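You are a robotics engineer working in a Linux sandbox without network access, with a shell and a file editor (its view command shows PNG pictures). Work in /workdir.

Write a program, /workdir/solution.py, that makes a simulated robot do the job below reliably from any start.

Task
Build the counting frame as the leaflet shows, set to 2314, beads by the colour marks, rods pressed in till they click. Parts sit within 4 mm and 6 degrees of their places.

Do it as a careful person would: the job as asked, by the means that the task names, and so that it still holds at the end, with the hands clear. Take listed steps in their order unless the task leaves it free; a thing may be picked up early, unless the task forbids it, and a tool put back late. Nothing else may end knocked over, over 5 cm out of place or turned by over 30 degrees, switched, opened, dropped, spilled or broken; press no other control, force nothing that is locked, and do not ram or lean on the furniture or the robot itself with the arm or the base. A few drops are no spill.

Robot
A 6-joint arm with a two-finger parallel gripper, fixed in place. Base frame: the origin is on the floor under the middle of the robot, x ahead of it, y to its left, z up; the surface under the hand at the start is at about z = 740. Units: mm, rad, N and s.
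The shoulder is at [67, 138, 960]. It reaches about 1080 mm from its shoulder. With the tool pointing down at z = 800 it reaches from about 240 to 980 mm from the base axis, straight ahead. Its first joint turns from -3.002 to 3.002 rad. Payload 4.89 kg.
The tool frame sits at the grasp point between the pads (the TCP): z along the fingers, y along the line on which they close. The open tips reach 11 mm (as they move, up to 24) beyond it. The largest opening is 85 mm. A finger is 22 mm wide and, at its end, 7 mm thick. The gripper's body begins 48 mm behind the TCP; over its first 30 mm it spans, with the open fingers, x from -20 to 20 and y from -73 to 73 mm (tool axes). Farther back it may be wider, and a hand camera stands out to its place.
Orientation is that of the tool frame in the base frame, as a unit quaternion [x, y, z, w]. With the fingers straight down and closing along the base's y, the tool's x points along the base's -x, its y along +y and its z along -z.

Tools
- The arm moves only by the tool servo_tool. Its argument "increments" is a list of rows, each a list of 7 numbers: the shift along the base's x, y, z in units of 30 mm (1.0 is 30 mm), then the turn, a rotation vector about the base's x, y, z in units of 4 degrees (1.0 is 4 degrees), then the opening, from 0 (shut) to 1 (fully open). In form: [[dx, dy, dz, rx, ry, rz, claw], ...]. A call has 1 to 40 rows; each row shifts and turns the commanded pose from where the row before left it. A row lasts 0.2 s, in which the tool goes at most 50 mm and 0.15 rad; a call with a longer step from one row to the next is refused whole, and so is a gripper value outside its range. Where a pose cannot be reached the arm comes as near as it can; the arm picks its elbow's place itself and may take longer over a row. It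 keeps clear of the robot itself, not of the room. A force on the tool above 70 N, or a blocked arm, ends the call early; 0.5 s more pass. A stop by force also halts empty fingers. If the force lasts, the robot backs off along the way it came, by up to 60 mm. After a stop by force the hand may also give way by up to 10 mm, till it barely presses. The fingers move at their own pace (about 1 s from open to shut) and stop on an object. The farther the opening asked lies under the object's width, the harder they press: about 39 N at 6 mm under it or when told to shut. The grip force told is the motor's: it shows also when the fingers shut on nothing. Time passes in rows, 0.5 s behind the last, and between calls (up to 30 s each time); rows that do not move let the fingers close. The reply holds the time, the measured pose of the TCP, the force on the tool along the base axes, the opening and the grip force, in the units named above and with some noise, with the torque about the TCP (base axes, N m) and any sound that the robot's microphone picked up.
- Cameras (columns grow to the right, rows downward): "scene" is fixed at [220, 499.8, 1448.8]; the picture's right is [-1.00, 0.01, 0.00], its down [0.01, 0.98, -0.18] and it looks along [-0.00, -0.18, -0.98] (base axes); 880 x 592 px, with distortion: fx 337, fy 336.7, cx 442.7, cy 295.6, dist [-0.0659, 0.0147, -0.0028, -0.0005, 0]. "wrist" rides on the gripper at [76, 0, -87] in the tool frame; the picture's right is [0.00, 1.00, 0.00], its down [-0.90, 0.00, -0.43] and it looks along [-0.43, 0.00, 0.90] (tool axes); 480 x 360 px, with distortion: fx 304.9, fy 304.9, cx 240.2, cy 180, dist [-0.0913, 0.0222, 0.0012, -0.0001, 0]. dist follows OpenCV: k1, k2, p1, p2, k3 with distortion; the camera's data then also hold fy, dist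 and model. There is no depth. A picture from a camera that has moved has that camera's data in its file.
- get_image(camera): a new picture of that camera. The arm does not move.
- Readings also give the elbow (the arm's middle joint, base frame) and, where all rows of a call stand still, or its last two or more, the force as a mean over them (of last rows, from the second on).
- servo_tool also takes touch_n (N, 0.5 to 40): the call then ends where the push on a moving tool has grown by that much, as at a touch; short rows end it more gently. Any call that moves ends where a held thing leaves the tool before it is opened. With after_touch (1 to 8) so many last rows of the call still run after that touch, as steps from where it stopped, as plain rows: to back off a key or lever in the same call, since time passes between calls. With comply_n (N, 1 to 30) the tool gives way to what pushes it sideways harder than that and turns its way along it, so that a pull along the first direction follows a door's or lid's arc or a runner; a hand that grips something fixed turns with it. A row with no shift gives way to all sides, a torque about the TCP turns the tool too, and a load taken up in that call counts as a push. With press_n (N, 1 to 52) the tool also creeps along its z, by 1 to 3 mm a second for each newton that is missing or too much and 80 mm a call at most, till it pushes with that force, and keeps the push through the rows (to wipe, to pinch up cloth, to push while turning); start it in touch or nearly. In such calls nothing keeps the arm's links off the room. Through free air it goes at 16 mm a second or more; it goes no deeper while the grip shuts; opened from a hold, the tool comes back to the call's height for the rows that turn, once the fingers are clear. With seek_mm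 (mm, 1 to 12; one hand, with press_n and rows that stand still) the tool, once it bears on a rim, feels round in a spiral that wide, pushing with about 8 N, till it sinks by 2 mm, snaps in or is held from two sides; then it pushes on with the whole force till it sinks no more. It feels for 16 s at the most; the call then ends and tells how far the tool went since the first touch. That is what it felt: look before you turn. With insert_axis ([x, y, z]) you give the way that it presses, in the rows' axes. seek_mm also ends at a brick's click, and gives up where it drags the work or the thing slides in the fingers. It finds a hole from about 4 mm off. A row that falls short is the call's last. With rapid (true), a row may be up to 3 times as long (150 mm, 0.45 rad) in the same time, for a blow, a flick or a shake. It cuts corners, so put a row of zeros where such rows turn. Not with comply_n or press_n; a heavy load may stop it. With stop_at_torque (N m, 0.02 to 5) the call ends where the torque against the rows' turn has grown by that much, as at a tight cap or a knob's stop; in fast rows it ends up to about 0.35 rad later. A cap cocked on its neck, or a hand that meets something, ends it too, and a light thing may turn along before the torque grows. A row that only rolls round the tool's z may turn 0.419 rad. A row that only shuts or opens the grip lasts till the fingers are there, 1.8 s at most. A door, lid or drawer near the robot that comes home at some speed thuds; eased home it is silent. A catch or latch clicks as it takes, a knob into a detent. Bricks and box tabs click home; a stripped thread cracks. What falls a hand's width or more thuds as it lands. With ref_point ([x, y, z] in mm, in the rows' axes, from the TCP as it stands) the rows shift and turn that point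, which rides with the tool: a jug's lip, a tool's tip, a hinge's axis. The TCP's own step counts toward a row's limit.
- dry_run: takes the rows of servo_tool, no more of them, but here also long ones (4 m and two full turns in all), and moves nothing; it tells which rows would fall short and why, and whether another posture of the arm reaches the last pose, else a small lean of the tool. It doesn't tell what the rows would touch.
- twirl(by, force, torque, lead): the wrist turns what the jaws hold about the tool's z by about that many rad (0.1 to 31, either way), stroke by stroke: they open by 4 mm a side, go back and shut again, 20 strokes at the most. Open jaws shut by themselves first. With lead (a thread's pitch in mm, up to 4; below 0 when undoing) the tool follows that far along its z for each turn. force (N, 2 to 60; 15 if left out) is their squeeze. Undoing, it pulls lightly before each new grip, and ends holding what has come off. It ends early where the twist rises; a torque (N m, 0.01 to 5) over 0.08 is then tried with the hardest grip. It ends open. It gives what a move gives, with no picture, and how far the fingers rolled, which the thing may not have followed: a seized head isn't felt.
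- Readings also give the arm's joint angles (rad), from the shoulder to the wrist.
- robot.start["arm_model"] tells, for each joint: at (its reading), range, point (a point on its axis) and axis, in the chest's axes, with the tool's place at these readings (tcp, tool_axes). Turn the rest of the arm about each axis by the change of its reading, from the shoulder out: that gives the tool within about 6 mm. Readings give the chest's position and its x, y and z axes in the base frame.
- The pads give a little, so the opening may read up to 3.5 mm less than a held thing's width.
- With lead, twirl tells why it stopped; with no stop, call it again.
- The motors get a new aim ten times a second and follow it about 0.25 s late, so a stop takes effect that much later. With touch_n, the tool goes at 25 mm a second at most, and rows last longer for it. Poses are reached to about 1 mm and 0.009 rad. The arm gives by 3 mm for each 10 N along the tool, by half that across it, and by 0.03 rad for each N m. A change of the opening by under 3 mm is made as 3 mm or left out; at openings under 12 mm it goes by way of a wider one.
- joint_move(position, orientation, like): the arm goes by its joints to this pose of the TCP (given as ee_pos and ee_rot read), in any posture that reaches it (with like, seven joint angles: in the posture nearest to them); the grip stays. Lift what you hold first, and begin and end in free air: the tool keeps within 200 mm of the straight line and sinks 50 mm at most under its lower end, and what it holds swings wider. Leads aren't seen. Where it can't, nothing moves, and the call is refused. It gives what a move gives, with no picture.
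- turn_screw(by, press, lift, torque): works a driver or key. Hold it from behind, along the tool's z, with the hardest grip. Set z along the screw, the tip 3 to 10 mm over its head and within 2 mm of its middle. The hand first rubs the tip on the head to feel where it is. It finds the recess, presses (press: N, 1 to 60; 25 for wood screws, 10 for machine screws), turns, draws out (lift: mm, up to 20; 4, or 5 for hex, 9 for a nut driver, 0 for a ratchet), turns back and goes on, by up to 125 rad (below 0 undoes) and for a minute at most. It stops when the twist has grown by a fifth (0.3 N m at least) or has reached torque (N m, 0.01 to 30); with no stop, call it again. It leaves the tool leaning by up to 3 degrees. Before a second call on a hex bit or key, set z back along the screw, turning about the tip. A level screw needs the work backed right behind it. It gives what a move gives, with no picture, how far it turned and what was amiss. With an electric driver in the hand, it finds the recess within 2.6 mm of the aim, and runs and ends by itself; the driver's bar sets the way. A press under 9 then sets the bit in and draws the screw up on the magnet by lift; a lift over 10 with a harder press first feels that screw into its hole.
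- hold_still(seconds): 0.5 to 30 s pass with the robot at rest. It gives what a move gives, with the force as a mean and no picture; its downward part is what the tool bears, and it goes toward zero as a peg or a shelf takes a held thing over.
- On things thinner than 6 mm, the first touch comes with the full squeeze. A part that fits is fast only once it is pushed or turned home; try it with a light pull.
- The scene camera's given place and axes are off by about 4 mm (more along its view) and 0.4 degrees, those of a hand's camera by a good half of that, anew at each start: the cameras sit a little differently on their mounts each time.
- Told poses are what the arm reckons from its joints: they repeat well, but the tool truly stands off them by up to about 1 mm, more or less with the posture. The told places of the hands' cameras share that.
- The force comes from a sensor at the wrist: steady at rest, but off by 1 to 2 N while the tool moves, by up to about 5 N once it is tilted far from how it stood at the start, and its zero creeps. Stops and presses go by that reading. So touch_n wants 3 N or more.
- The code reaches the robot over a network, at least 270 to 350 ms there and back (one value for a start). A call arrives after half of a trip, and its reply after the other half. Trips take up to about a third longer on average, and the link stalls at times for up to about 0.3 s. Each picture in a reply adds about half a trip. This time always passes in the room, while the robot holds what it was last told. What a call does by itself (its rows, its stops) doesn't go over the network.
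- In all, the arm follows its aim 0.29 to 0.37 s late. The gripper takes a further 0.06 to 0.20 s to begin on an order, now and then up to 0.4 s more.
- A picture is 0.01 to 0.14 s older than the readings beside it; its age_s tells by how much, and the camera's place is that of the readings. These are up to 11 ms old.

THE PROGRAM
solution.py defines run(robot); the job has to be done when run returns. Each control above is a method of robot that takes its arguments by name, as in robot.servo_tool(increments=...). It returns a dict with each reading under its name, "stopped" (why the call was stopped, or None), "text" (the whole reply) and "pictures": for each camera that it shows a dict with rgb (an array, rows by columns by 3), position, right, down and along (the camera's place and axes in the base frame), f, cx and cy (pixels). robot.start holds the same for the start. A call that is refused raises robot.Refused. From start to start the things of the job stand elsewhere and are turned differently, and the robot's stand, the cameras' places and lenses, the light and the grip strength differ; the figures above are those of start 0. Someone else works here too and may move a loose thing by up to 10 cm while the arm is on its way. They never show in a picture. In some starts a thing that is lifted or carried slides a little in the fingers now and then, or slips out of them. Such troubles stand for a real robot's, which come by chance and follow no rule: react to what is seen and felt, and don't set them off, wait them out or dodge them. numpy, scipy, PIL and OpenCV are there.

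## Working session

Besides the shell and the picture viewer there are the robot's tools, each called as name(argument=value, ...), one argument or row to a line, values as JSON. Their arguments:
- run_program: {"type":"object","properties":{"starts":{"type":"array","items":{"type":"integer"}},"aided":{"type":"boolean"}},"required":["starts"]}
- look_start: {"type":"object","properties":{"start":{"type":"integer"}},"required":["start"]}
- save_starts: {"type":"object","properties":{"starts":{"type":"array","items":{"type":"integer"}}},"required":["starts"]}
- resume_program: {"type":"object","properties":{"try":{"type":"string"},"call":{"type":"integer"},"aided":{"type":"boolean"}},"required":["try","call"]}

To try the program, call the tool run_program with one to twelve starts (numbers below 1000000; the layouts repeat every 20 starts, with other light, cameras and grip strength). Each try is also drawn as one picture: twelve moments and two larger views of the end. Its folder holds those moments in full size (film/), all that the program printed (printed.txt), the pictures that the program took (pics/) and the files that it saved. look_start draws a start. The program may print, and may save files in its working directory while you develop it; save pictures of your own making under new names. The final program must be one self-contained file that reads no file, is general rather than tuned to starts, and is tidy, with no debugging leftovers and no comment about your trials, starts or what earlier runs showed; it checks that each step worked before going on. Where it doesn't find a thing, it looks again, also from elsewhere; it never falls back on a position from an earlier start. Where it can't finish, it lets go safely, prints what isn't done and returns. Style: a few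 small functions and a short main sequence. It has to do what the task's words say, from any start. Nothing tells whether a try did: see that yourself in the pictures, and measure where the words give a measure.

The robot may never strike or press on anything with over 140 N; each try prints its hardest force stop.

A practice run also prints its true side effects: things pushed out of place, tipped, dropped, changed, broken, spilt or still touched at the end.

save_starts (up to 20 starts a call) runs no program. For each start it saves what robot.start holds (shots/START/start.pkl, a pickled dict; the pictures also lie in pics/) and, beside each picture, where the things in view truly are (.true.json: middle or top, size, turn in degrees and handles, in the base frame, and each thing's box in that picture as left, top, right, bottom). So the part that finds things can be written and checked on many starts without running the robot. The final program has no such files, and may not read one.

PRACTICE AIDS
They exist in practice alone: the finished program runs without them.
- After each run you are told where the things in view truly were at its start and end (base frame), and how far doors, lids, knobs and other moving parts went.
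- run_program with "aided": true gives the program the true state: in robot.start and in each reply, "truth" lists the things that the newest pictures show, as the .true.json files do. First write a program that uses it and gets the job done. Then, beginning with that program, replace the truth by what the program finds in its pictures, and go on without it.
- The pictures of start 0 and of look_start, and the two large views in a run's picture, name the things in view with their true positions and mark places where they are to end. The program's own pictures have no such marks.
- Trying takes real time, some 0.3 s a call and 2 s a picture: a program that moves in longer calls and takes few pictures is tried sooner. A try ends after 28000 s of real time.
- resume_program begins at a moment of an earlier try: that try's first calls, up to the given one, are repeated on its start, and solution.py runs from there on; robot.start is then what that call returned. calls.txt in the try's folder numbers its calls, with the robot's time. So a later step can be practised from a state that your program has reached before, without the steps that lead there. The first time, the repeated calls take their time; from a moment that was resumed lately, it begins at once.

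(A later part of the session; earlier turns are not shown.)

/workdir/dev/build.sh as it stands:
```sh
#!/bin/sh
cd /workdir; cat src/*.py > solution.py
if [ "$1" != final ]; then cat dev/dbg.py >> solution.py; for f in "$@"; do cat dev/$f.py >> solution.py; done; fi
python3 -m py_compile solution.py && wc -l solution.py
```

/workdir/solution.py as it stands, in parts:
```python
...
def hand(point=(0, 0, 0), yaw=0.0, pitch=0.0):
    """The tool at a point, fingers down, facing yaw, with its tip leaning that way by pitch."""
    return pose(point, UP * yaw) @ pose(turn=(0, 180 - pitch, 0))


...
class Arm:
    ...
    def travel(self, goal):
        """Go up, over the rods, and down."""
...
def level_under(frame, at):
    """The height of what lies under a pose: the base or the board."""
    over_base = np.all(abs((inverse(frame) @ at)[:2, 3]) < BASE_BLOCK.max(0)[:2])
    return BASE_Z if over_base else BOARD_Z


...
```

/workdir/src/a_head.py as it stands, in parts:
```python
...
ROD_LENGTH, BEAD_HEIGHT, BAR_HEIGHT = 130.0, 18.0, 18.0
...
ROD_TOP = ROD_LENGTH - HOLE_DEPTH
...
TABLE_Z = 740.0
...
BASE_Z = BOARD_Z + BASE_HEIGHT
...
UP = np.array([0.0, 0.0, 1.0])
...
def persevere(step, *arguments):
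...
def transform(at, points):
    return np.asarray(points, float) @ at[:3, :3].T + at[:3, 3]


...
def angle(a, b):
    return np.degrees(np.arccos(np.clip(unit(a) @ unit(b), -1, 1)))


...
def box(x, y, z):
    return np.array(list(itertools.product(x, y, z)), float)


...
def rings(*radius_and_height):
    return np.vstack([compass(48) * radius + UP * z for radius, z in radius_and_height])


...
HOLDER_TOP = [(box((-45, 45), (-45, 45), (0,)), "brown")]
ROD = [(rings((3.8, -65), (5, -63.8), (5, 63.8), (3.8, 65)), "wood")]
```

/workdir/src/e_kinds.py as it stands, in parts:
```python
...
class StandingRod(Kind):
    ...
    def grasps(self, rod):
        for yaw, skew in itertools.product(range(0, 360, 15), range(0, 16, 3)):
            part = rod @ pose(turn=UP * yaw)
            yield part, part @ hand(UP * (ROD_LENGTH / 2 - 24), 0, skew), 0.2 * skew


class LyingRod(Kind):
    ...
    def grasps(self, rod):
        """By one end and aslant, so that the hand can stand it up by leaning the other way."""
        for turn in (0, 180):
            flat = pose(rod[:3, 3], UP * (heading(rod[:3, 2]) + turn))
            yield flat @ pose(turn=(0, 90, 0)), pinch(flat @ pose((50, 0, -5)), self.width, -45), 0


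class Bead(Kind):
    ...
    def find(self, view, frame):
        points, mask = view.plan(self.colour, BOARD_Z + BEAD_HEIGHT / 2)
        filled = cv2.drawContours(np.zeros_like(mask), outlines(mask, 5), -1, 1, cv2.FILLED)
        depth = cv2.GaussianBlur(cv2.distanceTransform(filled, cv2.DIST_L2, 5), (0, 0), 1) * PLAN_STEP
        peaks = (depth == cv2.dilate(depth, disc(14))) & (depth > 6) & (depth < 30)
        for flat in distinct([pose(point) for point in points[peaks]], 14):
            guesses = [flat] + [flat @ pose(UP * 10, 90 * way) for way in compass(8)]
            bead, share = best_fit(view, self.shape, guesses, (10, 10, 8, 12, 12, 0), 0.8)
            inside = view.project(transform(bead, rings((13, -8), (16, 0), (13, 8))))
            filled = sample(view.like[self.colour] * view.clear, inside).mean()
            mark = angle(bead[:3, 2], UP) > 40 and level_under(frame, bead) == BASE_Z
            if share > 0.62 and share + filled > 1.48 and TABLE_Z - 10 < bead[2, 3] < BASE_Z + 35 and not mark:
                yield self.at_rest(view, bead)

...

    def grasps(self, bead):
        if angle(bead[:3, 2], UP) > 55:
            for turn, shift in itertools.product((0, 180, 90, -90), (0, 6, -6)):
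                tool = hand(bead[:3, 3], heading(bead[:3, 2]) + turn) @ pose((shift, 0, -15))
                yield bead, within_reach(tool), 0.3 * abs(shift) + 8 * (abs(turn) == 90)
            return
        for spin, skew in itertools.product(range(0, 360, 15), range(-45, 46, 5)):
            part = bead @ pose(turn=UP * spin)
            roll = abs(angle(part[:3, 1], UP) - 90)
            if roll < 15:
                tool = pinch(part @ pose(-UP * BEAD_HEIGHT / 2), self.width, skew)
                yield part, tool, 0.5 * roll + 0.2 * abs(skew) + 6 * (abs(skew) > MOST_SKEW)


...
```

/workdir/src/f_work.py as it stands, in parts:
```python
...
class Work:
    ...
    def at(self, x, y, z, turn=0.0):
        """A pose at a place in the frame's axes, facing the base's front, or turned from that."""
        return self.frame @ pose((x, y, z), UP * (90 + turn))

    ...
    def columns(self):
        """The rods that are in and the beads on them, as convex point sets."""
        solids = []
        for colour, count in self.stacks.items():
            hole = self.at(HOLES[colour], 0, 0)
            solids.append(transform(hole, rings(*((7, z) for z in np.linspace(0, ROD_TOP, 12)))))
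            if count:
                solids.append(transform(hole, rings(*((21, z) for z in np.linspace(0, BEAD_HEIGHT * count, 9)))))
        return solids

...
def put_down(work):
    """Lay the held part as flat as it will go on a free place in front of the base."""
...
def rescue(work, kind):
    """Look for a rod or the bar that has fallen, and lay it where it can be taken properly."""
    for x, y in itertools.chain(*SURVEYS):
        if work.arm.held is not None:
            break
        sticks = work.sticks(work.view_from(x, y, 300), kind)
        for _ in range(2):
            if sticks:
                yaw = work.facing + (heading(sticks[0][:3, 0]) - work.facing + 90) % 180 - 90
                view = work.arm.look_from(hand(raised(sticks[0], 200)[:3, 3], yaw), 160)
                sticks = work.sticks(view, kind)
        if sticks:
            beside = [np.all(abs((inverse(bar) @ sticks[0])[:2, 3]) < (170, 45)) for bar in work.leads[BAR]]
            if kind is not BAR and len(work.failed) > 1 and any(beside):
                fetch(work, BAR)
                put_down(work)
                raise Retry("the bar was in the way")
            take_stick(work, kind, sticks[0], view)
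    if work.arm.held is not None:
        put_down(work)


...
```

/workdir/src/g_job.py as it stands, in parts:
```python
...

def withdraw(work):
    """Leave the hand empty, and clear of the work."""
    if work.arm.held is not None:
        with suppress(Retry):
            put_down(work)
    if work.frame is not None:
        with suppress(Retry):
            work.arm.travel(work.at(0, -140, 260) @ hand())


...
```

```bash
cd /workdir; dev/build.sh final; awk 'length>110 {print FILENAME": "FNR": "length": "$0}' src/*.py; python3 -m pyflakes solution.py 2>&1 | head; python3 - <<'E'
import ast,re
s=open('/workdir/solution.py').read(); t=ast.parse(s)
names=[n.name for n in ast.walk(t) if isinstance(n,(ast.FunctionDef,ast.ClassDef))]+[x.id for n in t.body if isinstance(n,ast.Assign) for y in n.targets for x in ast.walk(y) if isinstance(x,ast.Name)]
print([n for n in names if len(re.findall(r'\b'+n+r'\b',s))<2])
print(sorted([(n.end_lineno-n.lineno+1,n.name) for n in ast.walk(t) if isinstance(n,ast.FunctionDef)])[-8:])
E
```

```text
1116 solution.py
src/e_kinds.py: 90: 111:             if share > 0.62 and share + filled > 1.48 and TABLE_Z - 10 < bead[2, 3] < BASE_Z + 35 and not mark:
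src/e_kinds.py: 120: 112:     shape, length, width, opening, enough = [(box((-112, 112), (-12, 12), (-9, 9)), "wood")], 224, 24, 44.0, 0.6
src/f_work.py: 38: 113:                 solids.append(transform(hole, rings(*((21, z) for z in np.linspace(0, BEAD_HEIGHT * count, 9)))))
python3.13: No module named pyflakes
[]
[(17, 'find_sticks'), (18, 'locate'), (18, 'measure'), (19, 'match'), (20, 'rescue'), (22, 'fit_mount'), (24, '__init__'), (24, 'fetch')]
```

```bash
cd /workdir; python3 - <<'E'
def sub(f,a,b):
    s=open(f).read(); assert s.count(a)==1,(f,a,s.count(a)); open(f,'w').write(s.replace(a,b))
sub('src/e_kinds.py','''            mark = angle(bead[:3, 2], UP) > 40 and level_under(frame, bead) == BASE_Z
            if share > 0.62 and share + filled > 1.48 and TABLE_Z - 10 < bead[2, 3] < BASE_Z + 35 and not mark:
''','''            is_mark = angle(bead[:3, 2], UP) > 40 and level_under(frame, bead) == BASE_Z
            in_place = TABLE_Z - 10 < bead[2, 3] < BASE_Z + 35
            if share > 0.62 and share + filled > 1.48 and in_place and not is_mark:
''')
sub('src/e_kinds.py','''    shape, length, width, opening, enough = [(box((-112, 112), (-12, 12), (-9, 9)), "wood")], 224, 24, 44.0, 0.6
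''','''    shape, length, width, opening, enough = TOP_BAR, 224, 24, 44.0, 0.6
''')
sub('src/a_head.py','''ROD = [(rings((3.8, -65), (5, -63.8), (5, 63.8), (3.8, 65)), "wood")]
''','''ROD = [(rings((3.8, -65), (5, -63.8), (5, 63.8), (3.8, 65)), "wood")]
TOP_BAR = [(box((-112, 112), (-12, 12), (-9, 9)), "wood")]
''')
sub('src/f_work.py','''            solids.append(transform(hole, rings(*((7, z) for z in np.linspace(0, ROD_TOP, 12)))))
            if count:
                solids.append(transform(hole, rings(*((21, z) for z in np.linspace(0, BEAD_HEIGHT * count, 9)))))
''','''            for radius, top in ((7, ROD_TOP), (21, BEAD_HEIGHT * count)):
                if top:
                    solids.append(transform(hole, rings(*((radius, z) for z in np.linspace(0, top, 12)))))
''')
sub('src/g_job.py','''    if work.arm.held is not None:
        with suppress(Retry):
            put_down(work)
    if work.frame is not None:
        with suppress(Retry):
            work.arm.travel(work.at(0, -140, 260) @ hand())
''','''    if work.arm.held is not None:
        put_down(work)
    if work.frame is not None:
        work.arm.travel(work.at(0, -140, 260) @ hand())
''')
sub('src/g_job.py','''            break
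    withdraw(work)
''','''            break
    with suppress(GiveUp, robot.Refused):
        persevere(withdraw, work)
''')
sub('src/e_kinds.py','''    def grasps(self, bead):
''','''    def grasps(self, bead):
        """Across its rim; one that stands on edge may also be taken by its faces."""
''')
E
dev/build.sh final; awk 'length>110' solution.py; grep -n "print\|open(" solution.py
```

```text
1118 solution.py
1115:            print(f"Stopped: {reason}. Not done: {', '.join(name for name, *_ in steps[done:])}.")
```

run_program(
  starts=[100,101,102,103,104,105,106,107,108,109],
)

```text
start 100: the program ran to its end; ended at 1135 s after 525 calls; force stops 0; side effects: none; picture: runs/016_start100/film.png
truly, at the start (base frame, mm): counting bead middle [629.0, 424.0, 757.0], turned -45.0 degrees; counting bead middle [133.0, 628.0, 757.0], turned -36.0 degrees; counting bead middle [702.0, 224.0, 749.0], turned 92.0 degrees; counting bead middle [212.0, 665.0, 757.0], turned -45.0 degrees; counting bead middle [484.0, 286.0, 757.0], turned -45.0 degrees; counting bead middle [776.0, 301.0, 749.0], turned 80.0 degrees; counting bead middle [260.0, 603.0, 757.0], turned -45.0 degrees; counting bead middle [593.0, 225.0, 757.0], turned -153.0 degrees; counting bead middle [211.0, 543.0, 757.0], turned -45.0 degrees; counting bead middle [559.0, 354.0, 757.0], turned -45.0 degrees; top bar middle [353.0, 424.0, 757.0], turned -42.0 degrees; wooden rod middle [274.0, 721.0, 821.0], turned -135.0 degrees; wooden rod middle [311.0, 758.0, 821.0], turned -135.0 degrees; wooden rod middle [311.0, 685.0, 821.0], turned -135.0 degrees; wooden rod middle [348.0, 721.0, 821.0], turned -135.0 degrees; craft board middle [421.0, 492.0, 744.0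], turned -45.0 degrees
truly, at the end (base frame, mm): counting bead middle [629.0, 424.0, 757.0], turned -45.0 degrees; counting bead middle [133.0, 628.0, 757.0], turned -36.0 degrees; counting bead middle [212.0, 665.0, 757.0], turned -45.0 degrees; counting bead middle [484.0, 287.0, 757.0], turned -45.0 degrees; counting bead middle [776.0, 301.0, 749.0], turned 80.0 degrees; counting bead middle [260.0, 603.0, 757.0], turned -45.0 degrees; counting bead middle [593.0, 225.0, 757.0], turned -153.0 degrees; counting bead middle [211.0, 543.0, 757.0], turned -45.0 degrees; counting bead middle [559.0, 354.0, 757.0], turned -45.0 degrees; top bar middle [353.0, 424.0, 757.0], turned -42.0 degrees; wooden rod middle [261.0, 703.0, 833.0], turned -149.0 degrees; wooden rod middle [471.0, 498.0, 825.0], turned -135.0 degrees; wooden rod middle [383.0, 586.0, 825.0], turned -135.0 degrees; wooden rod middle [427.0, 542.0, 825.0], turned -135.0 degrees; counting frame base middle [449.0, 520.0, 764.0], turned -45.0 degrees; craft board middle [421.0, 492.0, 744.0], turned -45.0 degrees
Stopped: the rod is not in its hole. Not done: the blue rod, red bead 1, red bead 2, yellow bead 1, yellow bead 2, yellow bead 3, green bead 1, blue bead 1, blue bead 2, blue bead 3, blue bead 4, the top bar.

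start 101: the program ran to its end; ended at 871 s after 449 calls; force stops 0; side effects: none; picture: runs/016_start101/film.png
truly, at the start (base frame, mm): counting bead middle [735.0, 318.0, 757.0], turned -45.0 degrees; counting bead middle [253.0, 542.0, 757.0], turned 46.0 degrees; counting bead middle [750.0, 189.0, 757.0], turned -31.0 degrees; counting bead middle [318.0, 559.0, 757.0], turned -45.0 degrees; counting bead middle [590.0, 180.0, 757.0], turned -45.0 degrees; counting bead middle [832.0, 223.0, 753.0], turned 69.0 degrees; counting bead middle [366.0, 496.0, 757.0], turned -45.0 degrees; counting bead middle [683.0, 112.0, 757.0], turned -72.0 degrees; counting bead middle [317.0, 437.0, 757.0], turned -45.0 degrees; counting bead middle [665.0, 247.0, 757.0], turned -45.0 degrees; top bar middle [460.0, 318.0, 757.0], turned -42.0 degrees; wooden rod middle [380.0, 615.0, 821.0], turned -135.0 degrees; wooden rod middle [417.0, 652.0, 821.0], turned -135.0 degrees; wooden rod middle [417.0, 578.0, 821.0], turned -135.0 degrees; wooden rod middle [454.0, 615.0, 821.0], turned -135.0 degrees; craft board middle [527.0, 385.0, 744.0], turned -45.0 degrees
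truly, at the end (base frame, mm): counting bead middle [491.0, 480.0, 807.0], turned -135.0 degrees; counting bead middle [490.0, 480.0, 789.0], turned 31.0 degrees; counting bead middle [534.0, 435.0, 825.0], turned -116.0 degrees; counting bead middle [533.0, 436.0, 807.0], turned -135.0 degrees; counting bead middle [533.0, 436.0, 789.0], turned -135.0 degrees; counting bead middle [577.0, 392.0, 789.0], turned -121.0 degrees; counting bead middle [621.0, 348.0, 807.0], turned 45.0 degrees; counting bead middle [621.0, 348.0, 825.0], turned 21.0 degrees; counting bead middle [621.0, 348.0, 789.0], turned 45.0 degrees; counting bead middle [621.0, 348.0, 843.0], turned 18.0 degrees; top bar middle [512.0, 370.0, 757.0], turned -44.0 degrees; wooden rod middle [533.0, 436.0, 825.0], turned -135.0 degrees; wooden rod middle [621.0, 348.0, 825.0], turned -135.0 degrees; wooden rod middle [490.0, 480.0, 825.0], turned -135.0 degrees; wooden rod middle [577.0, 392.0, 825.0], turned -135.0 degrees; counting frame base middle [555.0, 414.0, 764.0], turned -45.0 degrees
Stopped: the fingers missed the part. Not done: the top bar.

start 102: the program ran to its end; ended at 679 s after 333 calls; force stops 0; side effects: none; picture: runs/016_start102/film.png
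truly, at the start (base frame, mm): counting bead middle [771.0, 495.0, 757.0], turned -45.0 degrees; counting bead middle [290.0, 679.0, 757.0], turned -45.0 degrees; counting bead middle [822.0, 299.0, 749.0], turned -36.0 degrees; counting bead middle [341.0, 745.0, 757.0], turned -131.0 degrees; counting bead middle [626.0, 357.0, 757.0], turned -45.0 degrees; counting bead middle [916.0, 353.0, 749.0], turned 40.0 degrees; counting bead middle [402.0, 673.0, 757.0], turned -45.0 degrees; counting bead middle [755.0, 235.0, 749.0], turned 111.0 degrees; counting bead middle [352.0, 614.0, 757.0], turned -45.0 degrees; counting bead middle [700.0, 424.0, 757.0], turned -45.0 degrees; top bar middle [495.0, 495.0, 757.0], turned -42.0 degrees; wooden rod middle [416.0, 792.0, 821.0], turned -135.0 degrees; wooden rod middle [453.0, 829.0, 821.0], turned -135.0 degrees; wooden rod middle [453.0, 755.0, 821.0], turned -135.0 degrees; wooden rod middle [489.0, 792.0, 821.0], turned -135.0 degrees
truly, at the end (base frame, mm): counting bead middle [525.0, 657.0, 807.0], turned -136.0 degrees; counting bead middle [525.0, 656.0, 789.0], turned -134.0 degrees; counting bead middle [568.0, 613.0, 825.0], turned -122.0 degrees; counting bead middle [569.0, 612.0, 807.0], turned 136.0 degrees; counting bead middle [568.0, 612.0, 789.0], turned -134.0 degrees; counting bead middle [613.0, 568.0, 789.0], turned 137.0 degrees; counting bead middle [656.0, 525.0, 807.0], turned 46.0 degrees; counting bead middle [656.0, 526.0, 825.0], turned -154.0 degrees; counting bead middle [655.0, 525.0, 789.0], turned 45.0 degrees; counting bead middle [656.0, 524.0, 843.0], turned 27.0 degrees; top bar middle [590.0, 590.0, 888.0], turned -45.0 degrees; wooden rod middle [569.0, 612.0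, 825.0], turned -135.0 degrees; wooden rod middle [656.0, 525.0, 825.0], turned -135.0 degrees; wooden rod middle [525.0, 656.0, 825.0], turned -135.0 degrees; wooden rod middle [612.0, 569.0, 825.0], turned -136.0 degrees; counting frame base middle [590.0, 590.0, 764.0], turned -45.0 degrees
truly, parts that move: room door lever turns from 0 (shut) to 40 (open) degrees: -0 at the start, -0 to -0 on the way, -0 at the end

start 103: the program ran to its end; ended at 683 s after 347 calls; force stops 0; side effects: none; picture: runs/016_start103/film.png
truly, at the start (base frame, mm): counting bead middle [735.0, 460.0, 757.0], turned -45.0 degrees; counting bead middle [221.0, 643.0, 757.0], turned -134.0 degrees; counting bead middle [762.0, 204.0, 749.0], turned 136.0 degrees; counting bead middle [318.0, 700.0, 757.0], turned -45.0 degrees; counting bead middle [590.0, 322.0, 757.0], turned -45.0 degrees; counting bead middle [906.0, 357.0, 749.0], turned 126.0 degrees; counting bead middle [366.0, 638.0, 757.0], turned -45.0 degrees; counting bead middle [796.0, 276.0, 749.0], turned -50.0 degrees; counting bead middle [317.0, 578.0, 757.0], turned -45.0 degrees; counting bead middle [665.0, 389.0, 757.0], turned -45.0 degrees; top bar middle [460.0, 460.0, 757.0], turned -42.0 degrees; wooden rod middle [380.0, 757.0, 821.0], turned -135.0 degrees; wooden rod middle [417.0, 793.0, 821.0], turned -135.0 degrees; wooden rod middle [417.0, 720.0, 821.0], turned -135.0 degrees; wooden rod middle [454.0, 757.0, 821.0], turned -135.0 degrees
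truly, at the end (base frame, mm): counting bead middle [489.0, 621.0, 807.0], turned -135.0 degrees; counting bead middle [490.0, 621.0, 789.0], turned 138.0 degrees; counting bead middle [534.0, 578.0, 825.0], turned 41.0 degrees; counting bead middle [533.0, 577.0, 807.0], turned -155.0 degrees; counting bead middle [533.0, 578.0, 789.0], turned -112.0 degrees; counting bead middle [577.0, 534.0, 789.0], turned -151.0 degrees; counting bead middle [621.0, 489.0, 807.0], turned 46.0 degrees; counting bead middle [621.0, 489.0, 843.0], turned 10.0 degrees; counting bead middle [622.0, 488.0, 789.0], turned 45.0 degrees; counting bead middle [621.0, 489.0, 825.0], turned 28.0 degrees; top bar middle [556.0, 554.0, 888.0], turned -45.0 degrees; wooden rod middle [533.0, 577.0, 825.0], turned -135.0 degrees; wooden rod middle [621.0, 489.0, 825.0], turned -135.0 degrees; wooden rod middle [490.0, 621.0, 825.0], turned -135.0 degrees; wooden rod middle [577.0, 533.0, 825.0], turned -135.0 degrees; counting frame base middle [555.0, 555.0, 764.0], turned -45.0 degrees
truly, parts that move: room door lever turns from 0 (shut) to 40 (open) degrees: -0 at the start, -0 to -0 on the way, -0 at the end

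start 104: the program ran to its end; ended at 724 s after 374 calls; force stops 0; side effects: none; picture: runs/016_start104/film.png
truly, at the start (base frame, mm): counting bead middle [735.0, 389.0, 757.0], turned -45.0 degrees; counting bead middle [255.0, 573.0, 757.0], turned -45.0 degrees; counting bead middle [763.0, 254.0, 757.0], turned -49.0 degrees; counting bead middle [318.0, 629.0, 757.0], turned -45.0 degrees; counting bead middle [590.0, 251.0, 757.0], turned -45.0 degrees; counting bead middle [898.0, 306.0, 749.0], turned -37.0 degrees; counting bead middle [366.0, 567.0, 757.0], turned -45.0 degrees; counting bead middle [691.0, 139.0, 749.0], turned 171.0 degrees; counting bead middle [317.0, 508.0, 757.0], turned -45.0 degrees; counting bead middle [665.0, 318.0, 757.0], turned -45.0 degrees; top bar middle [460.0, 389.0, 757.0], turned -42.0 degrees; wooden rod middle [380.0, 686.0, 821.0], turned -135.0 degrees; wooden rod middle [417.0, 723.0, 821.0], turned -135.0 degrees; wooden rod middle [417.0, 649.0, 821.0], turned -135.0 degrees; wooden rod middle [454.0, 686.0, 821.0], turned -135.0 degrees; craft board middle [527.0, 456.0, 744.0], turned -45.0 degrees
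truly, at the end (base frame, mm): counting bead middle [489.0, 550.0, 807.0], turned -135.0 degrees; counting bead middle [489.0, 550.0, 789.0], turned -135.0 degrees; counting bead middle [533.0, 507.0, 825.0], turned -140.0 degrees; counting bead middle [533.0, 506.0, 807.0], turned -133.0 degrees; counting bead middle [534.0, 506.0, 789.0], turned -135.0 degrees; counting bead middle [577.0, 463.0, 789.0], turned 63.0 degrees; counting bead middle [621.0, 419.0, 807.0], turned 45.0 degrees; counting bead middle [622.0, 419.0, 825.0], turned -149.0 degrees; counting bead middle [621.0, 419.0, 789.0], turned 45.0 degrees; counting bead middle [621.0, 419.0, 843.0], turned 28.0 degrees; top bar middle [555.0, 485.0, 888.0], turned -45.0 degrees; wooden rod middle [621.0, 419.0, 825.0], turned -128.0 degrees; wooden rod middle [489.0, 550.0, 825.0], turned -135.0 degrees; wooden rod middle [577.0, 462.0, 825.0], turned -135.0 degrees; counting frame base middle [555.0, 484.0, 764.0], turned -45.0 degrees; craft board middle [527.0, 456.0, 744.0], turned -45.0 degrees
truly, parts that move: room door lever turns from 0 (shut) to 40 (open) degrees: -0 at the start, -0 to -0 on the way, -0 at the end

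start 105: the program ran to its end; ended at 659 s after 343 calls; force stops 0; side effects: none; picture: runs/016_start105/film.png
truly, at the start (base frame, mm): counting bead middle [806.0, 389.0, 757.0], turned -45.0 degrees; counting bead middle [304.0, 580.0, 757.0], turned -159.0 degrees; counting bead middle [827.0, 282.0, 757.0], turned 133.0 degrees; counting bead middle [389.0, 629.0, 757.0], turned -45.0 degrees; counting bead middle [661.0, 251.0, 757.0], turned -45.0 degrees; counting bead middle [932.0, 270.0, 749.0], turned -156.0 degrees; counting bead middle [437.0, 567.0, 757.0], turned -45.0 degrees; counting bead middle [728.0, 166.0, 757.0], turned -99.0 degrees; counting bead middle [387.0, 508.0, 757.0], turned -45.0 degrees; counting bead middle [735.0, 318.0, 757.0], turned -45.0 degrees; top bar middle [530.0, 389.0, 757.0], turned -42.0 degrees; wooden rod middle [451.0, 686.0, 821.0], turned -135.0 degrees; wooden rod middle [488.0, 723.0, 821.0], turned -135.0 degrees; wooden rod middle [488.0, 649.0, 821.0], turned -135.0 degrees; wooden rod middle [525.0, 686.0, 821.0], turned -135.0 degrees; room door lever middle [900.0, -209.0, 1021.0], turned to -0.0 degrees (shut 0.0, open 40.0)
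truly, at the end (base frame, mm): counting bead middle [560.0, 551.0, 807.0], turned -163.0 degrees; counting bead middle [561.0, 550.0, 789.0], turned 107.0 degrees; counting bead middle [605.0, 506.0, 825.0], turned 45.0 degrees; counting bead middle [605.0, 506.0, 807.0], turned -135.0 degrees; counting bead middle [605.0, 506.0, 789.0], turned -146.0 degrees; counting bead middle [648.0, 463.0, 789.0], turned -68.0 degrees; counting bead middle [692.0, 419.0, 807.0], turned 25.0 degrees; counting bead middle [692.0, 418.0, 825.0], turned -10.0 degrees; counting bead middle [692.0, 418.0, 789.0], turned 45.0 degrees; counting bead middle [691.0, 419.0, 843.0], turned 44.0 degrees; top bar middle [627.0, 484.0, 888.0], turned -45.0 degrees; wooden rod middle [692.0, 419.0, 825.0], turned -135.0 degrees; wooden rod middle [560.0, 550.0, 825.0], turned -136.0 degrees; wooden rod middle [648.0, 463.0, 825.0], turned -135.0 degrees; counting frame base middle [626.0, 485.0, 764.0], turned -45.0 degrees; craft board middle [598.0, 456.0, 744.0], turned -45.0 degrees
truly, parts that move: room door lever turns from 0 (shut) to 40 (open) degrees: -0 at the start, -0 to -0 on the way, -0 at the end

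start 106: the program ran to its end; ended at 773 s after 403 calls; force stops 0; side effects: cf yellow2 on the floor; picture: runs/016_start106/film.png
truly, at the start (base frame, mm): counting bead middle [735.0, 389.0, 757.0], turned -45.0 degrees; counting bead middle [255.0, 573.0, 757.0], turned -45.0 degrees; counting bead middle [794.0, 269.0, 755.0], turned -45.0 degrees; counting bead middle [311.0, 655.0, 757.0], turned -42.0 degrees; counting bead middle [590.0, 251.0, 757.0], turned -45.0 degrees; counting bead middle [895.0, 293.0, 749.0], turned 98.0 degrees; counting bead middle [366.0, 567.0, 757.0], turned -45.0 degrees; counting bead middle [672.0, 158.0, 757.0], turned -38.0 degrees; counting bead middle [317.0, 508.0, 757.0], turned -45.0 degrees; counting bead middle [665.0, 318.0, 757.0], turned -45.0 degrees; top bar middle [460.0, 389.0, 757.0], turned -42.0 degrees; wooden rod middle [380.0, 686.0, 821.0], turned -135.0 degrees; wooden rod middle [417.0, 723.0, 821.0], turned -135.0 degrees; wooden rod middle [417.0, 649.0, 821.0], turned -135.0 degrees; wooden rod middle [454.0, 686.0, 821.0], turned -135.0 degrees; craft board middle [527.0, 456.0, 744.0], turned -45.0 degrees
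truly, at the end (base frame, mm): counting bead middle [490.0, 550.0, 807.0], turned -148.0 degrees; counting bead middle [489.0, 551.0, 789.0], turned -121.0 degrees; counting bead middle [534.0, 506.0, 807.0], turned -41.0 degrees; counting bead middle [534.0, 506.0, 789.0], turned -71.0 degrees; counting bead middle [741.0, -136.0, 18.0], turned 76.0 degrees; counting bead middle [895.0, 293.0, 749.0], turned 98.0 degrees; counting bead middle [366.0, 567.0, 757.0], turned -45.0 degrees; counting bead middle [672.0, 158.0, 757.0], turned -38.0 degrees; counting bead middle [317.0, 508.0, 757.0], turned -45.0 degrees; counting bead middle [665.0, 318.0, 757.0], turned -45.0 degrees; top bar middle [460.0, 389.0, 757.0], turned -42.0 degrees; wooden rod middle [533.0, 506.0, 825.0], turned -135.0 degrees; wooden rod middle [621.0, 419.0, 825.0], turned -135.0 degrees; wooden rod middle [489.0, 550.0, 825.0], turned -135.0 degrees; wooden rod middle [577.0, 462.0, 825.0], turned -135.0 degrees; counting frame base middle [555.0, 484.0, 764.0], turned -45.0 degrees
Stopped: the bead is not on its rod. Not done: yellow bead 3, green bead 1, blue bead 1, blue bead 2, blue bead 3, blue bead 4, the top bar.

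start 107: the program ran to its end; ended at 677 s after 346 calls; force stops 0; side effects: none; picture: runs/016_start107/film.png
truly, at the start (base frame, mm): counting bead middle [771.0, 354.0, 757.0], turned -45.0 degrees; counting bead middle [288.0, 567.0, 757.0], turned -68.0 degrees; counting bead middle [802.0, 139.0, 749.0], turned -86.0 degrees; counting bead middle [354.0, 594.0, 757.0], turned -45.0 degrees; counting bead middle [626.0, 216.0, 757.0], turned -45.0 degrees; counting bead middle [849.0, 287.0, 757.0], turned -123.0 degrees; counting bead middle [402.0, 532.0, 757.0], turned -45.0 degrees; counting bead middle [753.0, 63.0, 749.0], turned -95.0 degrees; counting bead middle [352.0, 472.0, 757.0], turned -45.0 degrees; counting bead middle [700.0, 283.0, 757.0], turned -45.0 degrees; top bar middle [495.0, 354.0, 757.0], turned -42.0 degrees; wooden rod middle [416.0, 651.0, 821.0], turned -135.0 degrees; wooden rod middle [453.0, 687.0, 821.0], turned -135.0 degrees; wooden rod middle [453.0, 614.0, 821.0], turned -135.0 degrees; wooden rod middle [489.0, 651.0, 821.0], turned -135.0 degrees; craft board middle [562.0, 421.0, 744.0], turned -45.0 degrees
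truly, at the end (base frame, mm): counting bead middle [525.0, 514.0, 807.0], turned -138.0 degrees; counting bead middle [525.0, 516.0, 789.0], turned -174.0 degrees; counting bead middle [569.0, 471.0, 825.0], turned -179.0 degrees; counting bead middle [569.0, 471.0, 807.0], turned -133.0 degrees; counting bead middle [569.0, 471.0, 789.0], turned -136.0 degrees; counting bead middle [612.0, 427.0, 789.0], turned -37.0 degrees; counting bead middle [655.0, 383.0, 807.0], turned 45.0 degrees; counting bead middle [656.0, 383.0, 843.0], turned -8.0 degrees; counting bead middle [657.0, 383.0, 789.0], turned 45.0 degrees; counting bead middle [657.0, 384.0, 825.0], turned 45.0 degrees; top bar middle [591.0, 449.0, 888.0], turned -45.0 degrees; wooden rod middle [569.0, 471.0, 825.0], turned -135.0 degrees; wooden rod middle [656.0, 383.0, 825.0], turned -135.0 degrees; wooden rod middle [525.0, 515.0, 825.0], turned -135.0 degrees; wooden rod middle [613.0, 427.0, 825.0], turned -135.0 degrees; counting frame base middle [591.0, 449.0, 764.0], turned -45.0 degrees
truly, parts that move: room door lever turns from 0 (shut) to 40 (open) degrees: -0 at the start, -0 to -0 on the way, -0 at the end

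start 108: the program ran to its end; ended at 630 s after 344 calls; force stops 0; side effects: none; picture: runs/016_start108/film.png
truly, at the start (base frame, mm): counting bead middle [771.0, 424.0, 757.0], turned -45.0 degrees; counting bead middle [277.0, 631.0, 757.0], turned 95.0 degrees; counting bead middle [874.0, 234.0, 749.0], turned 141.0 degrees; counting bead middle [354.0, 665.0, 757.0], turned -45.0 degrees; counting bead middle [626.0, 286.0, 757.0], turned -45.0 degrees; counting bead middle [832.0, 377.0, 757.0], turned -45.0 degrees; counting bead middle [402.0, 602.0, 757.0], turned -45.0 degrees; counting bead middle [745.0, 232.0, 757.0], turned 80.0 degrees; counting bead middle [352.0, 543.0, 757.0], turned -45.0 degrees; counting bead middle [700.0, 354.0, 757.0], turned -45.0 degrees; top bar middle [495.0, 424.0, 757.0], turned -42.0 degrees; wooden rod middle [416.0, 721.0, 821.0], turned -135.0 degrees; wooden rod middle [453.0, 758.0, 821.0], turned -135.0 degrees; wooden rod middle [453.0, 684.0, 821.0], turned -135.0 degrees; wooden rod middle [489.0, 721.0, 821.0], turned -135.0 degrees; craft board middle [562.0, 491.0, 744.0], turned -45.0 degrees
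truly, at the end (base frame, mm): counting bead middle [525.0, 585.0, 807.0], turned -135.0 degrees; counting bead middle [525.0, 586.0, 789.0], turned 22.0 degrees; counting bead middle [569.0, 541.0, 825.0], turned 56.0 degrees; counting bead middle [569.0, 541.0, 807.0], turned -133.0 degrees; counting bead middle [569.0, 541.0, 789.0], turned -135.0 degrees; counting bead middle [612.0, 498.0, 789.0], turned 45.0 degrees; counting bead middle [657.0, 453.0, 807.0], turned 45.0 degrees; counting bead middle [656.0, 455.0, 825.0], turned 170.0 degrees; counting bead middle [656.0, 455.0, 789.0], turned 44.0 degrees; counting bead middle [656.0, 455.0, 843.0], turned 44.0 degrees; top bar middle [591.0, 520.0, 888.0], turned -45.0 degrees; wooden rod middle [569.0, 542.0, 825.0], turned -134.0 degrees; wooden rod middle [656.0, 454.0, 825.0], turned -135.0 degrees; wooden rod middle [525.0, 586.0, 825.0], turned -135.0 degrees; wooden rod middle [612.0, 498.0, 825.0], turned -135.0 degrees; counting frame base middle [591.0, 520.0, 764.0], turned -45.0 degrees
truly, parts that move: room door lever turns from 0 (shut) to 40 (open) degrees: -0 at the start, -0 to -0 on the way, -0 at the end

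start 109: the program ran to its end; ended at 778 s after 397 calls; force stops 0; side effects: none; picture: runs/016_start109/film.png
truly, at the start (base frame, mm): counting bead middle [806.0, 389.0, 757.0], turned -45.0 degrees; counting bead middle [325.0, 573.0, 757.0], turned -45.0 degrees; counting bead middle [871.0, 176.0, 749.0], turned 179.0 degrees; counting bead middle [389.0, 629.0, 757.0], turned -45.0 degrees; counting bead middle [661.0, 251.0, 757.0], turned -45.0 degrees; counting bead middle [959.0, 290.0, 749.0], turned -131.0 degrees; counting bead middle [437.0, 567.0, 757.0], turned -45.0 degrees; counting bead middle [772.0, 175.0, 755.0], turned 165.0 degrees; counting bead middle [387.0, 508.0, 757.0], turned -45.0 degrees; counting bead middle [735.0, 318.0, 757.0], turned -45.0 degrees; top bar middle [530.0, 389.0, 757.0], turned -42.0 degrees; wooden rod middle [451.0, 686.0, 821.0], turned -135.0 degrees; wooden rod middle [488.0, 723.0, 821.0], turned -135.0 degrees; wooden rod middle [488.0, 649.0, 821.0], turned -135.0 degrees; wooden rod middle [525.0, 686.0, 821.0], turned -135.0 degrees; yellow t-shirt middle [271.0, 780.0, 792.0], its own corners (two of the hem, then the upper outer ends) [[331.0, 876.0, 795.0], [382.0, 821.0, 789.0], [338.0, 753.0, 791.0], [248.0, 846.0, 792.0]], the middle of its top edge [348.0, 861.0, 791.0], 27% lying open
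truly, at the end (base frame, mm): counting bead middle [561.0, 550.0, 807.0], turned -149.0 degrees; counting bead middle [560.0, 550.0, 789.0], turned -135.0 degrees; counting bead middle [604.0, 506.0, 825.0], turned 91.0 degrees; counting bead middle [605.0, 506.0, 807.0], turned -135.0 degrees; counting bead middle [605.0, 506.0, 789.0], turned -134.0 degrees; counting bead middle [649.0, 463.0, 789.0], turned -47.0 degrees; counting bead middle [693.0, 419.0, 807.0], turned 45.0 degrees; counting bead middle [692.0, 419.0, 825.0], turned -9.0 degrees; counting bead middle [693.0, 418.0, 789.0], turned 43.0 degrees; counting bead middle [692.0, 419.0, 843.0], turned 33.0 degrees; top bar middle [626.0, 484.0, 888.0], turned -45.0 degrees; wooden rod middle [604.0, 506.0, 825.0], turned -135.0 degrees; wooden rod middle [692.0, 419.0, 825.0], turned -136.0 degrees; wooden rod middle [560.0, 550.0, 825.0], turned -135.0 degrees; wooden rod middle [648.0, 463.0, 825.0], turned -135.0 degrees; counting frame base middle [626.0, 484.0, 764.0], turned -45.0 degrees
truly, parts that move: room door lever turns from 0 (shut) to 40 (open) degrees: -0 at the start, -0 to -0 on the way, -0 at the end
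```

```bash
cd /workdir; ls runs/016_start100 | head; ls runs/016_start100/pics | head -5; head -5 runs/016_start100/calls.txt | cut -c1-250; for s in 100 101 102 103 104 105 106 107 108 109; do echo $s $(grep -c . runs/016_start$s/calls.txt) $(grep -i "left the tool\|thud" runs/016_start$s/calls.txt | cut -c1-40 | head -5); done
```

```text
calls.txt
film
film.png
pics
printed.txt
solution.py
000_scene.json
000_scene.png
000_wrist.json
000_wrist.png
002_wrist.json
1 2.6 s servo_tool
2 3.0 s get_image
3 4.4 s servo_tool
4 4.8 s get_image
5 6.5 s servo_tool
100 525
101 449
102 333
103 347
104 374
105 343
106 403
107 346
108 344
109 397
```

View /workdir/runs/016_start100/film.png

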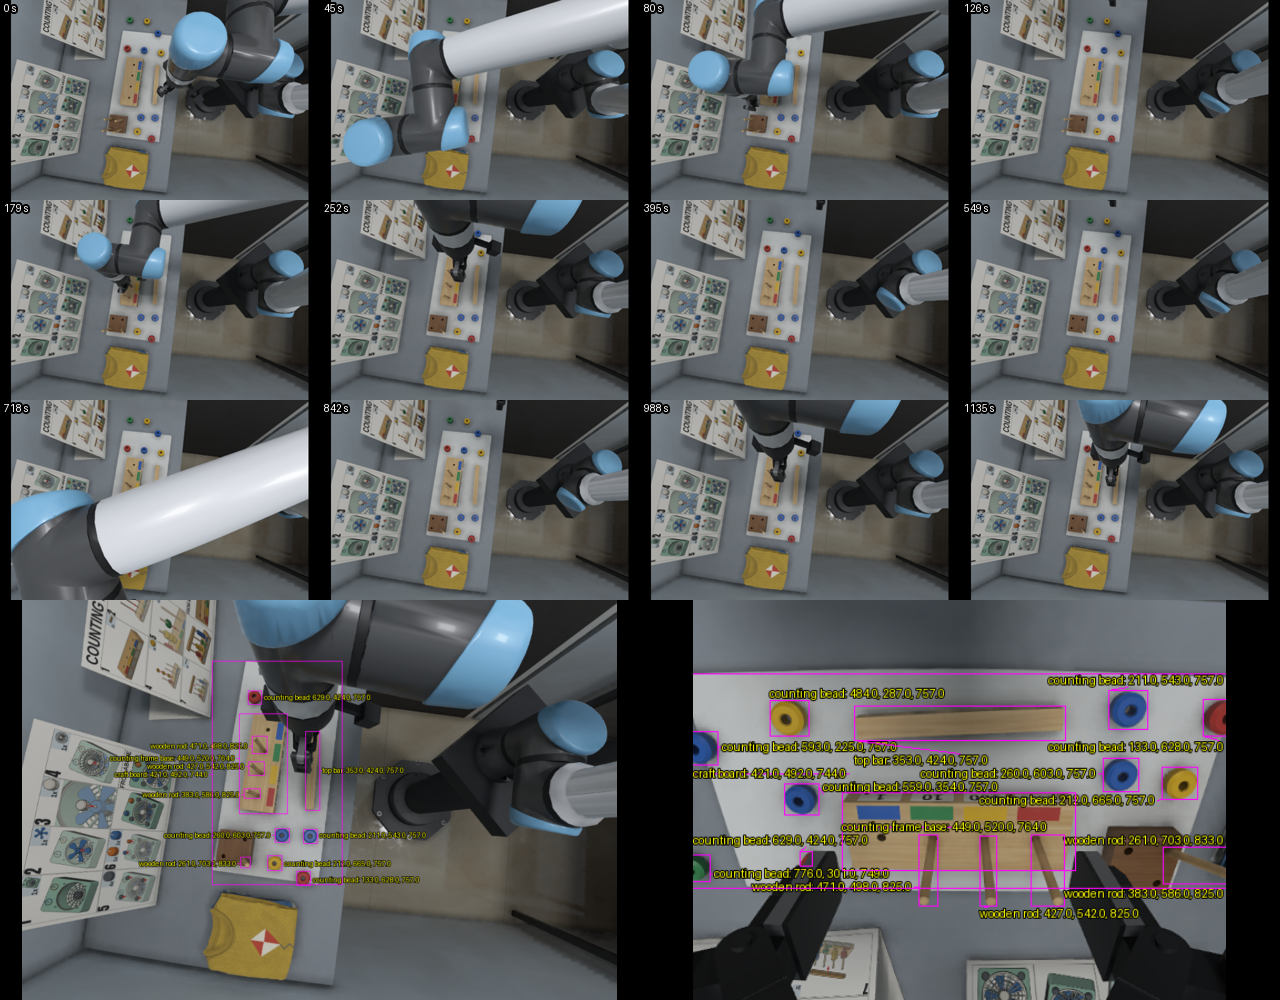

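```bash
cd /workdir; cp solution.py dev/solution_v2_final.py; dev/build.sh; grep -h "left the tool" runs/01[0-5]_start*/log.txt runs/00[89]_start*/log.txt 2>/dev/null | cut -c1-220 | head -30
```

```text
1193 solution.py
[130 225]    servo {} [461.7 383.8 944.9] F [-0.2, 0.3, -0.5] w 0.0 ['stopped in row 4: the held thing left the tool; the commanded pose is now the measured one']
[56 102]    servo {} [ 521.   395.  1026.1] F [0.1, 0.1, -0.8] w 0.0 stopped ['heard: thud', 'stopped in row 7: the held thing left the tool; the commanded pose is now the measured one']
[224 461]    servo {} [319.6 444.4 945. ] F [-0.1, -0.1, -0.1] w 0.0 stopped ['heard: thud', 'stopped in row 5: the held thing left the tool; the commanded pose is now the measured one']
[336 668]    servo {} [472.1 349.8 825.4] F [0.0, 0.1, -1.1] w 0.0 stopped ['stopped in row 3: the held thing left the tool; the commanded pose is now the measured one']
[348 688]    servo {} [474.7 349.1 824.6] F [0.4, 0.1, -0.2] w 0.0 stopped ['stopped in row 3: the held thing left the tool; the commanded pose is now the measured one']
[360 708]    servo {} [473.6 352.5 826.1] F [-0.5, 0.1, -0.6] w 0.0 stopped ['stopped in row 3: the held thing left the tool; the commanded pose is now the measured one']
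[372 728]    servo {} [477.7 351.3 825.6] F [-0.2, -0.2, -0.1] w 0.0 stopped ['stopped in row 3: the held thing left the tool; the commanded pose is now the measured one']
[384 749]    servo {} [476.9 347.7 825.1] F [0.1, 0.1, -0.2] w 0.0 stopped ['stopped in row 3: the held thing left the tool; the commanded pose is now the measured one']
[310 588]    servo {} [727.6 240.7 942.5] F [0.4, -1.3, 0.0] w 0.0 stopped ['stopped in row 4: the held thing left the tool; the commanded pose is now the measured one']
[463 906]    servo {} [455.9 459.3 950.1] F [0.6, -1.2, 0.6] w 0.0 stopped ['heard: thud', 'stopped in row 5: the held thing left the tool; the commanded pose is now the measured one']
[339 681]    servo {} [620.  391.1 838.9] F [-0.6, -0.5, 0.6] w 0.0 stopped ['heard: thud', 'stopped in row 4: the held thing left the tool; the commanded pose is now the measured one']
[392 788]    servo {} [627.8 419.  943.5] F [0.0, -0.3, 0.5] w 0.0 stopped ['heard: thud', 'stopped in row 12: the held thing left the tool; the commanded pose is now the measured one']
[356 652]    servo {} [464.7 521.1 944.9] F [0.6, 0.0, -0.3] w 0.0 ['heard: thud', 'stopped in row 4: the held thing left the tool; the commanded pose is now the measured one']
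[194 364]    servo {} [701.5 397.5 945.1] F [0.3, -1.1, -0.3] w 0.0 ['stopped in row 6: the held thing left the tool; the commanded pose is now the measured one']
[229 429]    servo {} [744.  427.2 944.8] F [0.2, -0.3, 0.0] w 0.0 ['heard: thud', 'stopped in row 7: the held thing left the tool; the commanded pose is now the measured one']
[193 368]    servo {} [762.5 203.2 944.6] F [0.7, -1.4, 0.6] w 0.0 ['heard: thud', 'stopped in row 5: the held thing left the tool; the commanded pose is now the measured one']
[151 263]    servo {} [464.7 455.8 942.9] F [-0.6, 1.0, 0.4] w 0.0 ['stopped in row 1: the held thing left the tool; the commanded pose is now the measured one']
[134 239]    servo {} [806.6 389.9 944.7] F [0.7, -0.6, -0.5] w 23.6 ['heard: thud', 'stopped in row 4: the held thing left the tool; the commanded pose is now the measured one']
```

run_program(
  starts=[100,101,106],
  aided=true,
)

```text
start 100: the program ran to its end; ended at 646 s after 344 calls; force stops 0; side effects: none; picture: runs/017_start100/film.png
truly, at the start (base frame, mm): counting bead middle [629.0, 424.0, 757.0], turned -45.0 degrees; counting bead middle [133.0, 628.0, 757.0], turned -36.0 degrees; counting bead middle [702.0, 224.0, 749.0], turned 92.0 degrees; counting bead middle [212.0, 665.0, 757.0], turned -45.0 degrees; counting bead middle [484.0, 286.0, 757.0], turned -45.0 degrees; counting bead middle [776.0, 301.0, 749.0], turned 80.0 degrees; counting bead middle [260.0, 603.0, 757.0], turned -45.0 degrees; counting bead middle [593.0, 225.0, 757.0], turned -153.0 degrees; counting bead middle [211.0, 543.0, 757.0], turned -45.0 degrees; counting bead middle [559.0, 354.0, 757.0], turned -45.0 degrees; top bar middle [353.0, 424.0, 757.0],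 turned -42.0 degrees; wooden rod middle [274.0, 721.0, 821.0], turned -135.0 degrees; wooden rod middle [311.0, 758.0, 821.0], turned -135.0 degrees; wooden rod middle [311.0, 685.0, 821.0], turned -135.0 degrees; wooden rod middle [348.0, 721.0, 821.0], turned -135.0 degrees; craft board middle [421.0, 492.0, 744.0], turned -45.0 degrees
truly, at the end (base frame, mm): counting bead middle [382.0, 586.0, 807.0], turned -135.0 degrees; counting bead middle [384.0, 585.0, 789.0], turned -146.0 degrees; counting bead middle [427.0, 542.0, 825.0], turned 0.0 degrees; counting bead middle [427.0, 541.0, 807.0], turned -135.0 degrees; counting bead middle [427.0, 541.0, 789.0], turned -135.0 degrees; counting bead middle [470.0, 498.0, 789.0], turned 168.0 degrees; counting bead middle [515.0, 455.0, 825.0], turned 45.0 degrees; counting bead middle [515.0, 455.0, 807.0], turned -63.0 degrees; counting bead middle [515.0, 455.0, 789.0], turned 45.0 degrees; counting bead middle [514.0, 455.0, 843.0], turned 46.0 degrees; top bar middle [449.0, 519.0, 888.0], turned -45.0 degrees; wooden rod middle [515.0, 454.0, 825.0], turned -135.0 degrees; wooden rod middle [383.0, 586.0, 825.0], turned -135.0 degrees; wooden rod middle [471.0, 498.0, 825.0], turned -135.0 degrees; counting frame base middle [449.0, 520.0, 764.0], turned -45.0 degrees; craft board middle [421.0, 492.0, 744.0], turned -45.0 degrees
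calls 344 t 645.7 events

start 101: the program ran to its end; ended at 644 s after 348 calls; force stops 0; side effects: none; picture: runs/017_start101/film.png
truly, at the start (base frame, mm): counting bead middle [735.0, 318.0, 757.0], turned -45.0 degrees; counting bead middle [253.0, 542.0, 757.0], turned 46.0 degrees; counting bead middle [750.0, 189.0, 757.0], turned -31.0 degrees; counting bead middle [318.0, 559.0, 757.0], turned -45.0 degrees; counting bead middle [590.0, 180.0, 757.0], turned -45.0 degrees; counting bead middle [832.0, 223.0, 753.0], turned 69.0 degrees; counting bead middle [366.0, 496.0, 757.0], turned -45.0 degrees; counting bead middle [683.0, 112.0, 757.0], turned -72.0 degrees; counting bead middle [317.0, 437.0, 757.0], turned -45.0 degrees; counting bead middle [665.0, 247.0, 757.0], turned -45.0 degrees; top bar middle [460.0, 318.0, 757.0], turned -42.0 degrees; wooden rod middle [380.0, 615.0, 821.0], turned -135.0 degrees; wooden rod middle [417.0, 652.0, 821.0], turned -135.0 degrees; wooden rod middle [417.0, 578.0, 821.0], turned -135.0 degrees; wooden rod middle [454.0, 615.0, 821.0], turned -135.0 degrees; craft board middle [527.0, 385.0, 744.0], turned -45.0 degrees
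truly, at the end (base frame, mm): counting bead middle [490.0, 479.0, 807.0], turned -135.0 degrees; counting bead middle [489.0, 480.0, 789.0], turned 24.0 degrees; counting bead middle [532.0, 436.0, 825.0], turned -117.0 degrees; counting bead middle [533.0, 436.0, 807.0], turned -134.0 degrees; counting bead middle [533.0, 436.0, 789.0], turned -148.0 degrees; counting bead middle [577.0, 392.0, 789.0], turned -118.0 degrees; counting bead middle [620.0, 348.0, 807.0], turned 45.0 degrees; counting bead middle [620.0, 349.0, 825.0], turned 22.0 degrees; counting bead middle [621.0, 347.0, 789.0], turned 45.0 degrees; counting bead middle [620.0, 348.0, 843.0], turned 26.0 degrees; top bar middle [555.0, 414.0, 888.0], turned -45.0 degrees; wooden rod middle [621.0, 348.0, 825.0], turned -135.0 degrees; wooden rod middle [489.0, 479.0, 825.0], turned -135.0 degrees; wooden rod middle [577.0, 392.0, 825.0], turned -135.0 degrees; counting frame base middle [555.0, 414.0, 764.0], turned -45.0 degrees; craft board middle [527.0, 385.0, 744.0], turned -45.0 degrees
calls 348 t 643.7 events add_beadyellow3@197:part has moved

start 106: the program ran to its end; ended at 616 s after 337 calls; force stops 0; side effects: none; picture: runs/017_start106/film.png
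truly, at the start (base frame, mm): counting bead middle [735.0, 389.0, 757.0], turned -45.0 degrees; counting bead middle [255.0, 573.0, 757.0], turned -45.0 degrees; counting bead middle [794.0, 269.0, 755.0], turned -45.0 degrees; counting bead middle [311.0, 655.0, 757.0], turned -42.0 degrees; counting bead middle [590.0, 251.0, 757.0], turned -45.0 degrees; counting bead middle [895.0, 293.0, 749.0], turned 98.0 degrees; counting bead middle [366.0, 567.0, 757.0], turned -45.0 degrees; counting bead middle [672.0, 158.0, 757.0], turned -38.0 degrees; counting bead middle [317.0, 508.0, 757.0], turned -45.0 degrees; counting bead middle [665.0, 318.0, 757.0], turned -45.0 degrees; top bar middle [460.0, 389.0, 757.0], turned -42.0 degrees; wooden rod middle [380.0, 686.0, 821.0], turned -135.0 degrees; wooden rod middle [417.0, 723.0, 821.0], turned -135.0 degrees; wooden rod middle [417.0, 649.0, 821.0], turned -135.0 degrees; wooden rod middle [454.0, 686.0, 821.0], turned -135.0 degrees; craft board middle [527.0, 456.0, 744.0], turned -45.0 degrees
truly, at the end (base frame, mm): counting bead middle [489.0, 551.0, 807.0], turned -152.0 degrees; counting bead middle [490.0, 549.0, 789.0], turned -136.0 degrees; counting bead middle [534.0, 507.0, 825.0], turned -45.0 degrees; counting bead middle [533.0, 506.0, 807.0], turned -81.0 degrees; counting bead middle [533.0, 506.0, 789.0], turned -135.0 degrees; counting bead middle [577.0, 463.0, 789.0], turned -173.0 degrees; counting bead middle [621.0, 419.0, 807.0], turned 45.0 degrees; counting bead middle [621.0, 419.0, 825.0], turned 57.0 degrees; counting bead middle [621.0, 419.0, 789.0], turned 44.0 degrees; counting bead middle [621.0, 419.0, 843.0], turned 45.0 degrees; top bar middle [555.0, 485.0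, 888.0], turned -45.0 degrees; wooden rod middle [533.0, 506.0, 825.0], turned -135.0 degrees; wooden rod middle [621.0, 419.0, 825.0], turned -135.0 degrees; wooden rod middle [489.0, 550.0, 825.0], turned -135.0 degrees; wooden rod middle [577.0, 463.0, 825.0], turned -135.0 degrees; counting frame base middle [555.0, 485.0, 764.0], turned -45.0 degrees
calls 337 t 615.7 events
```

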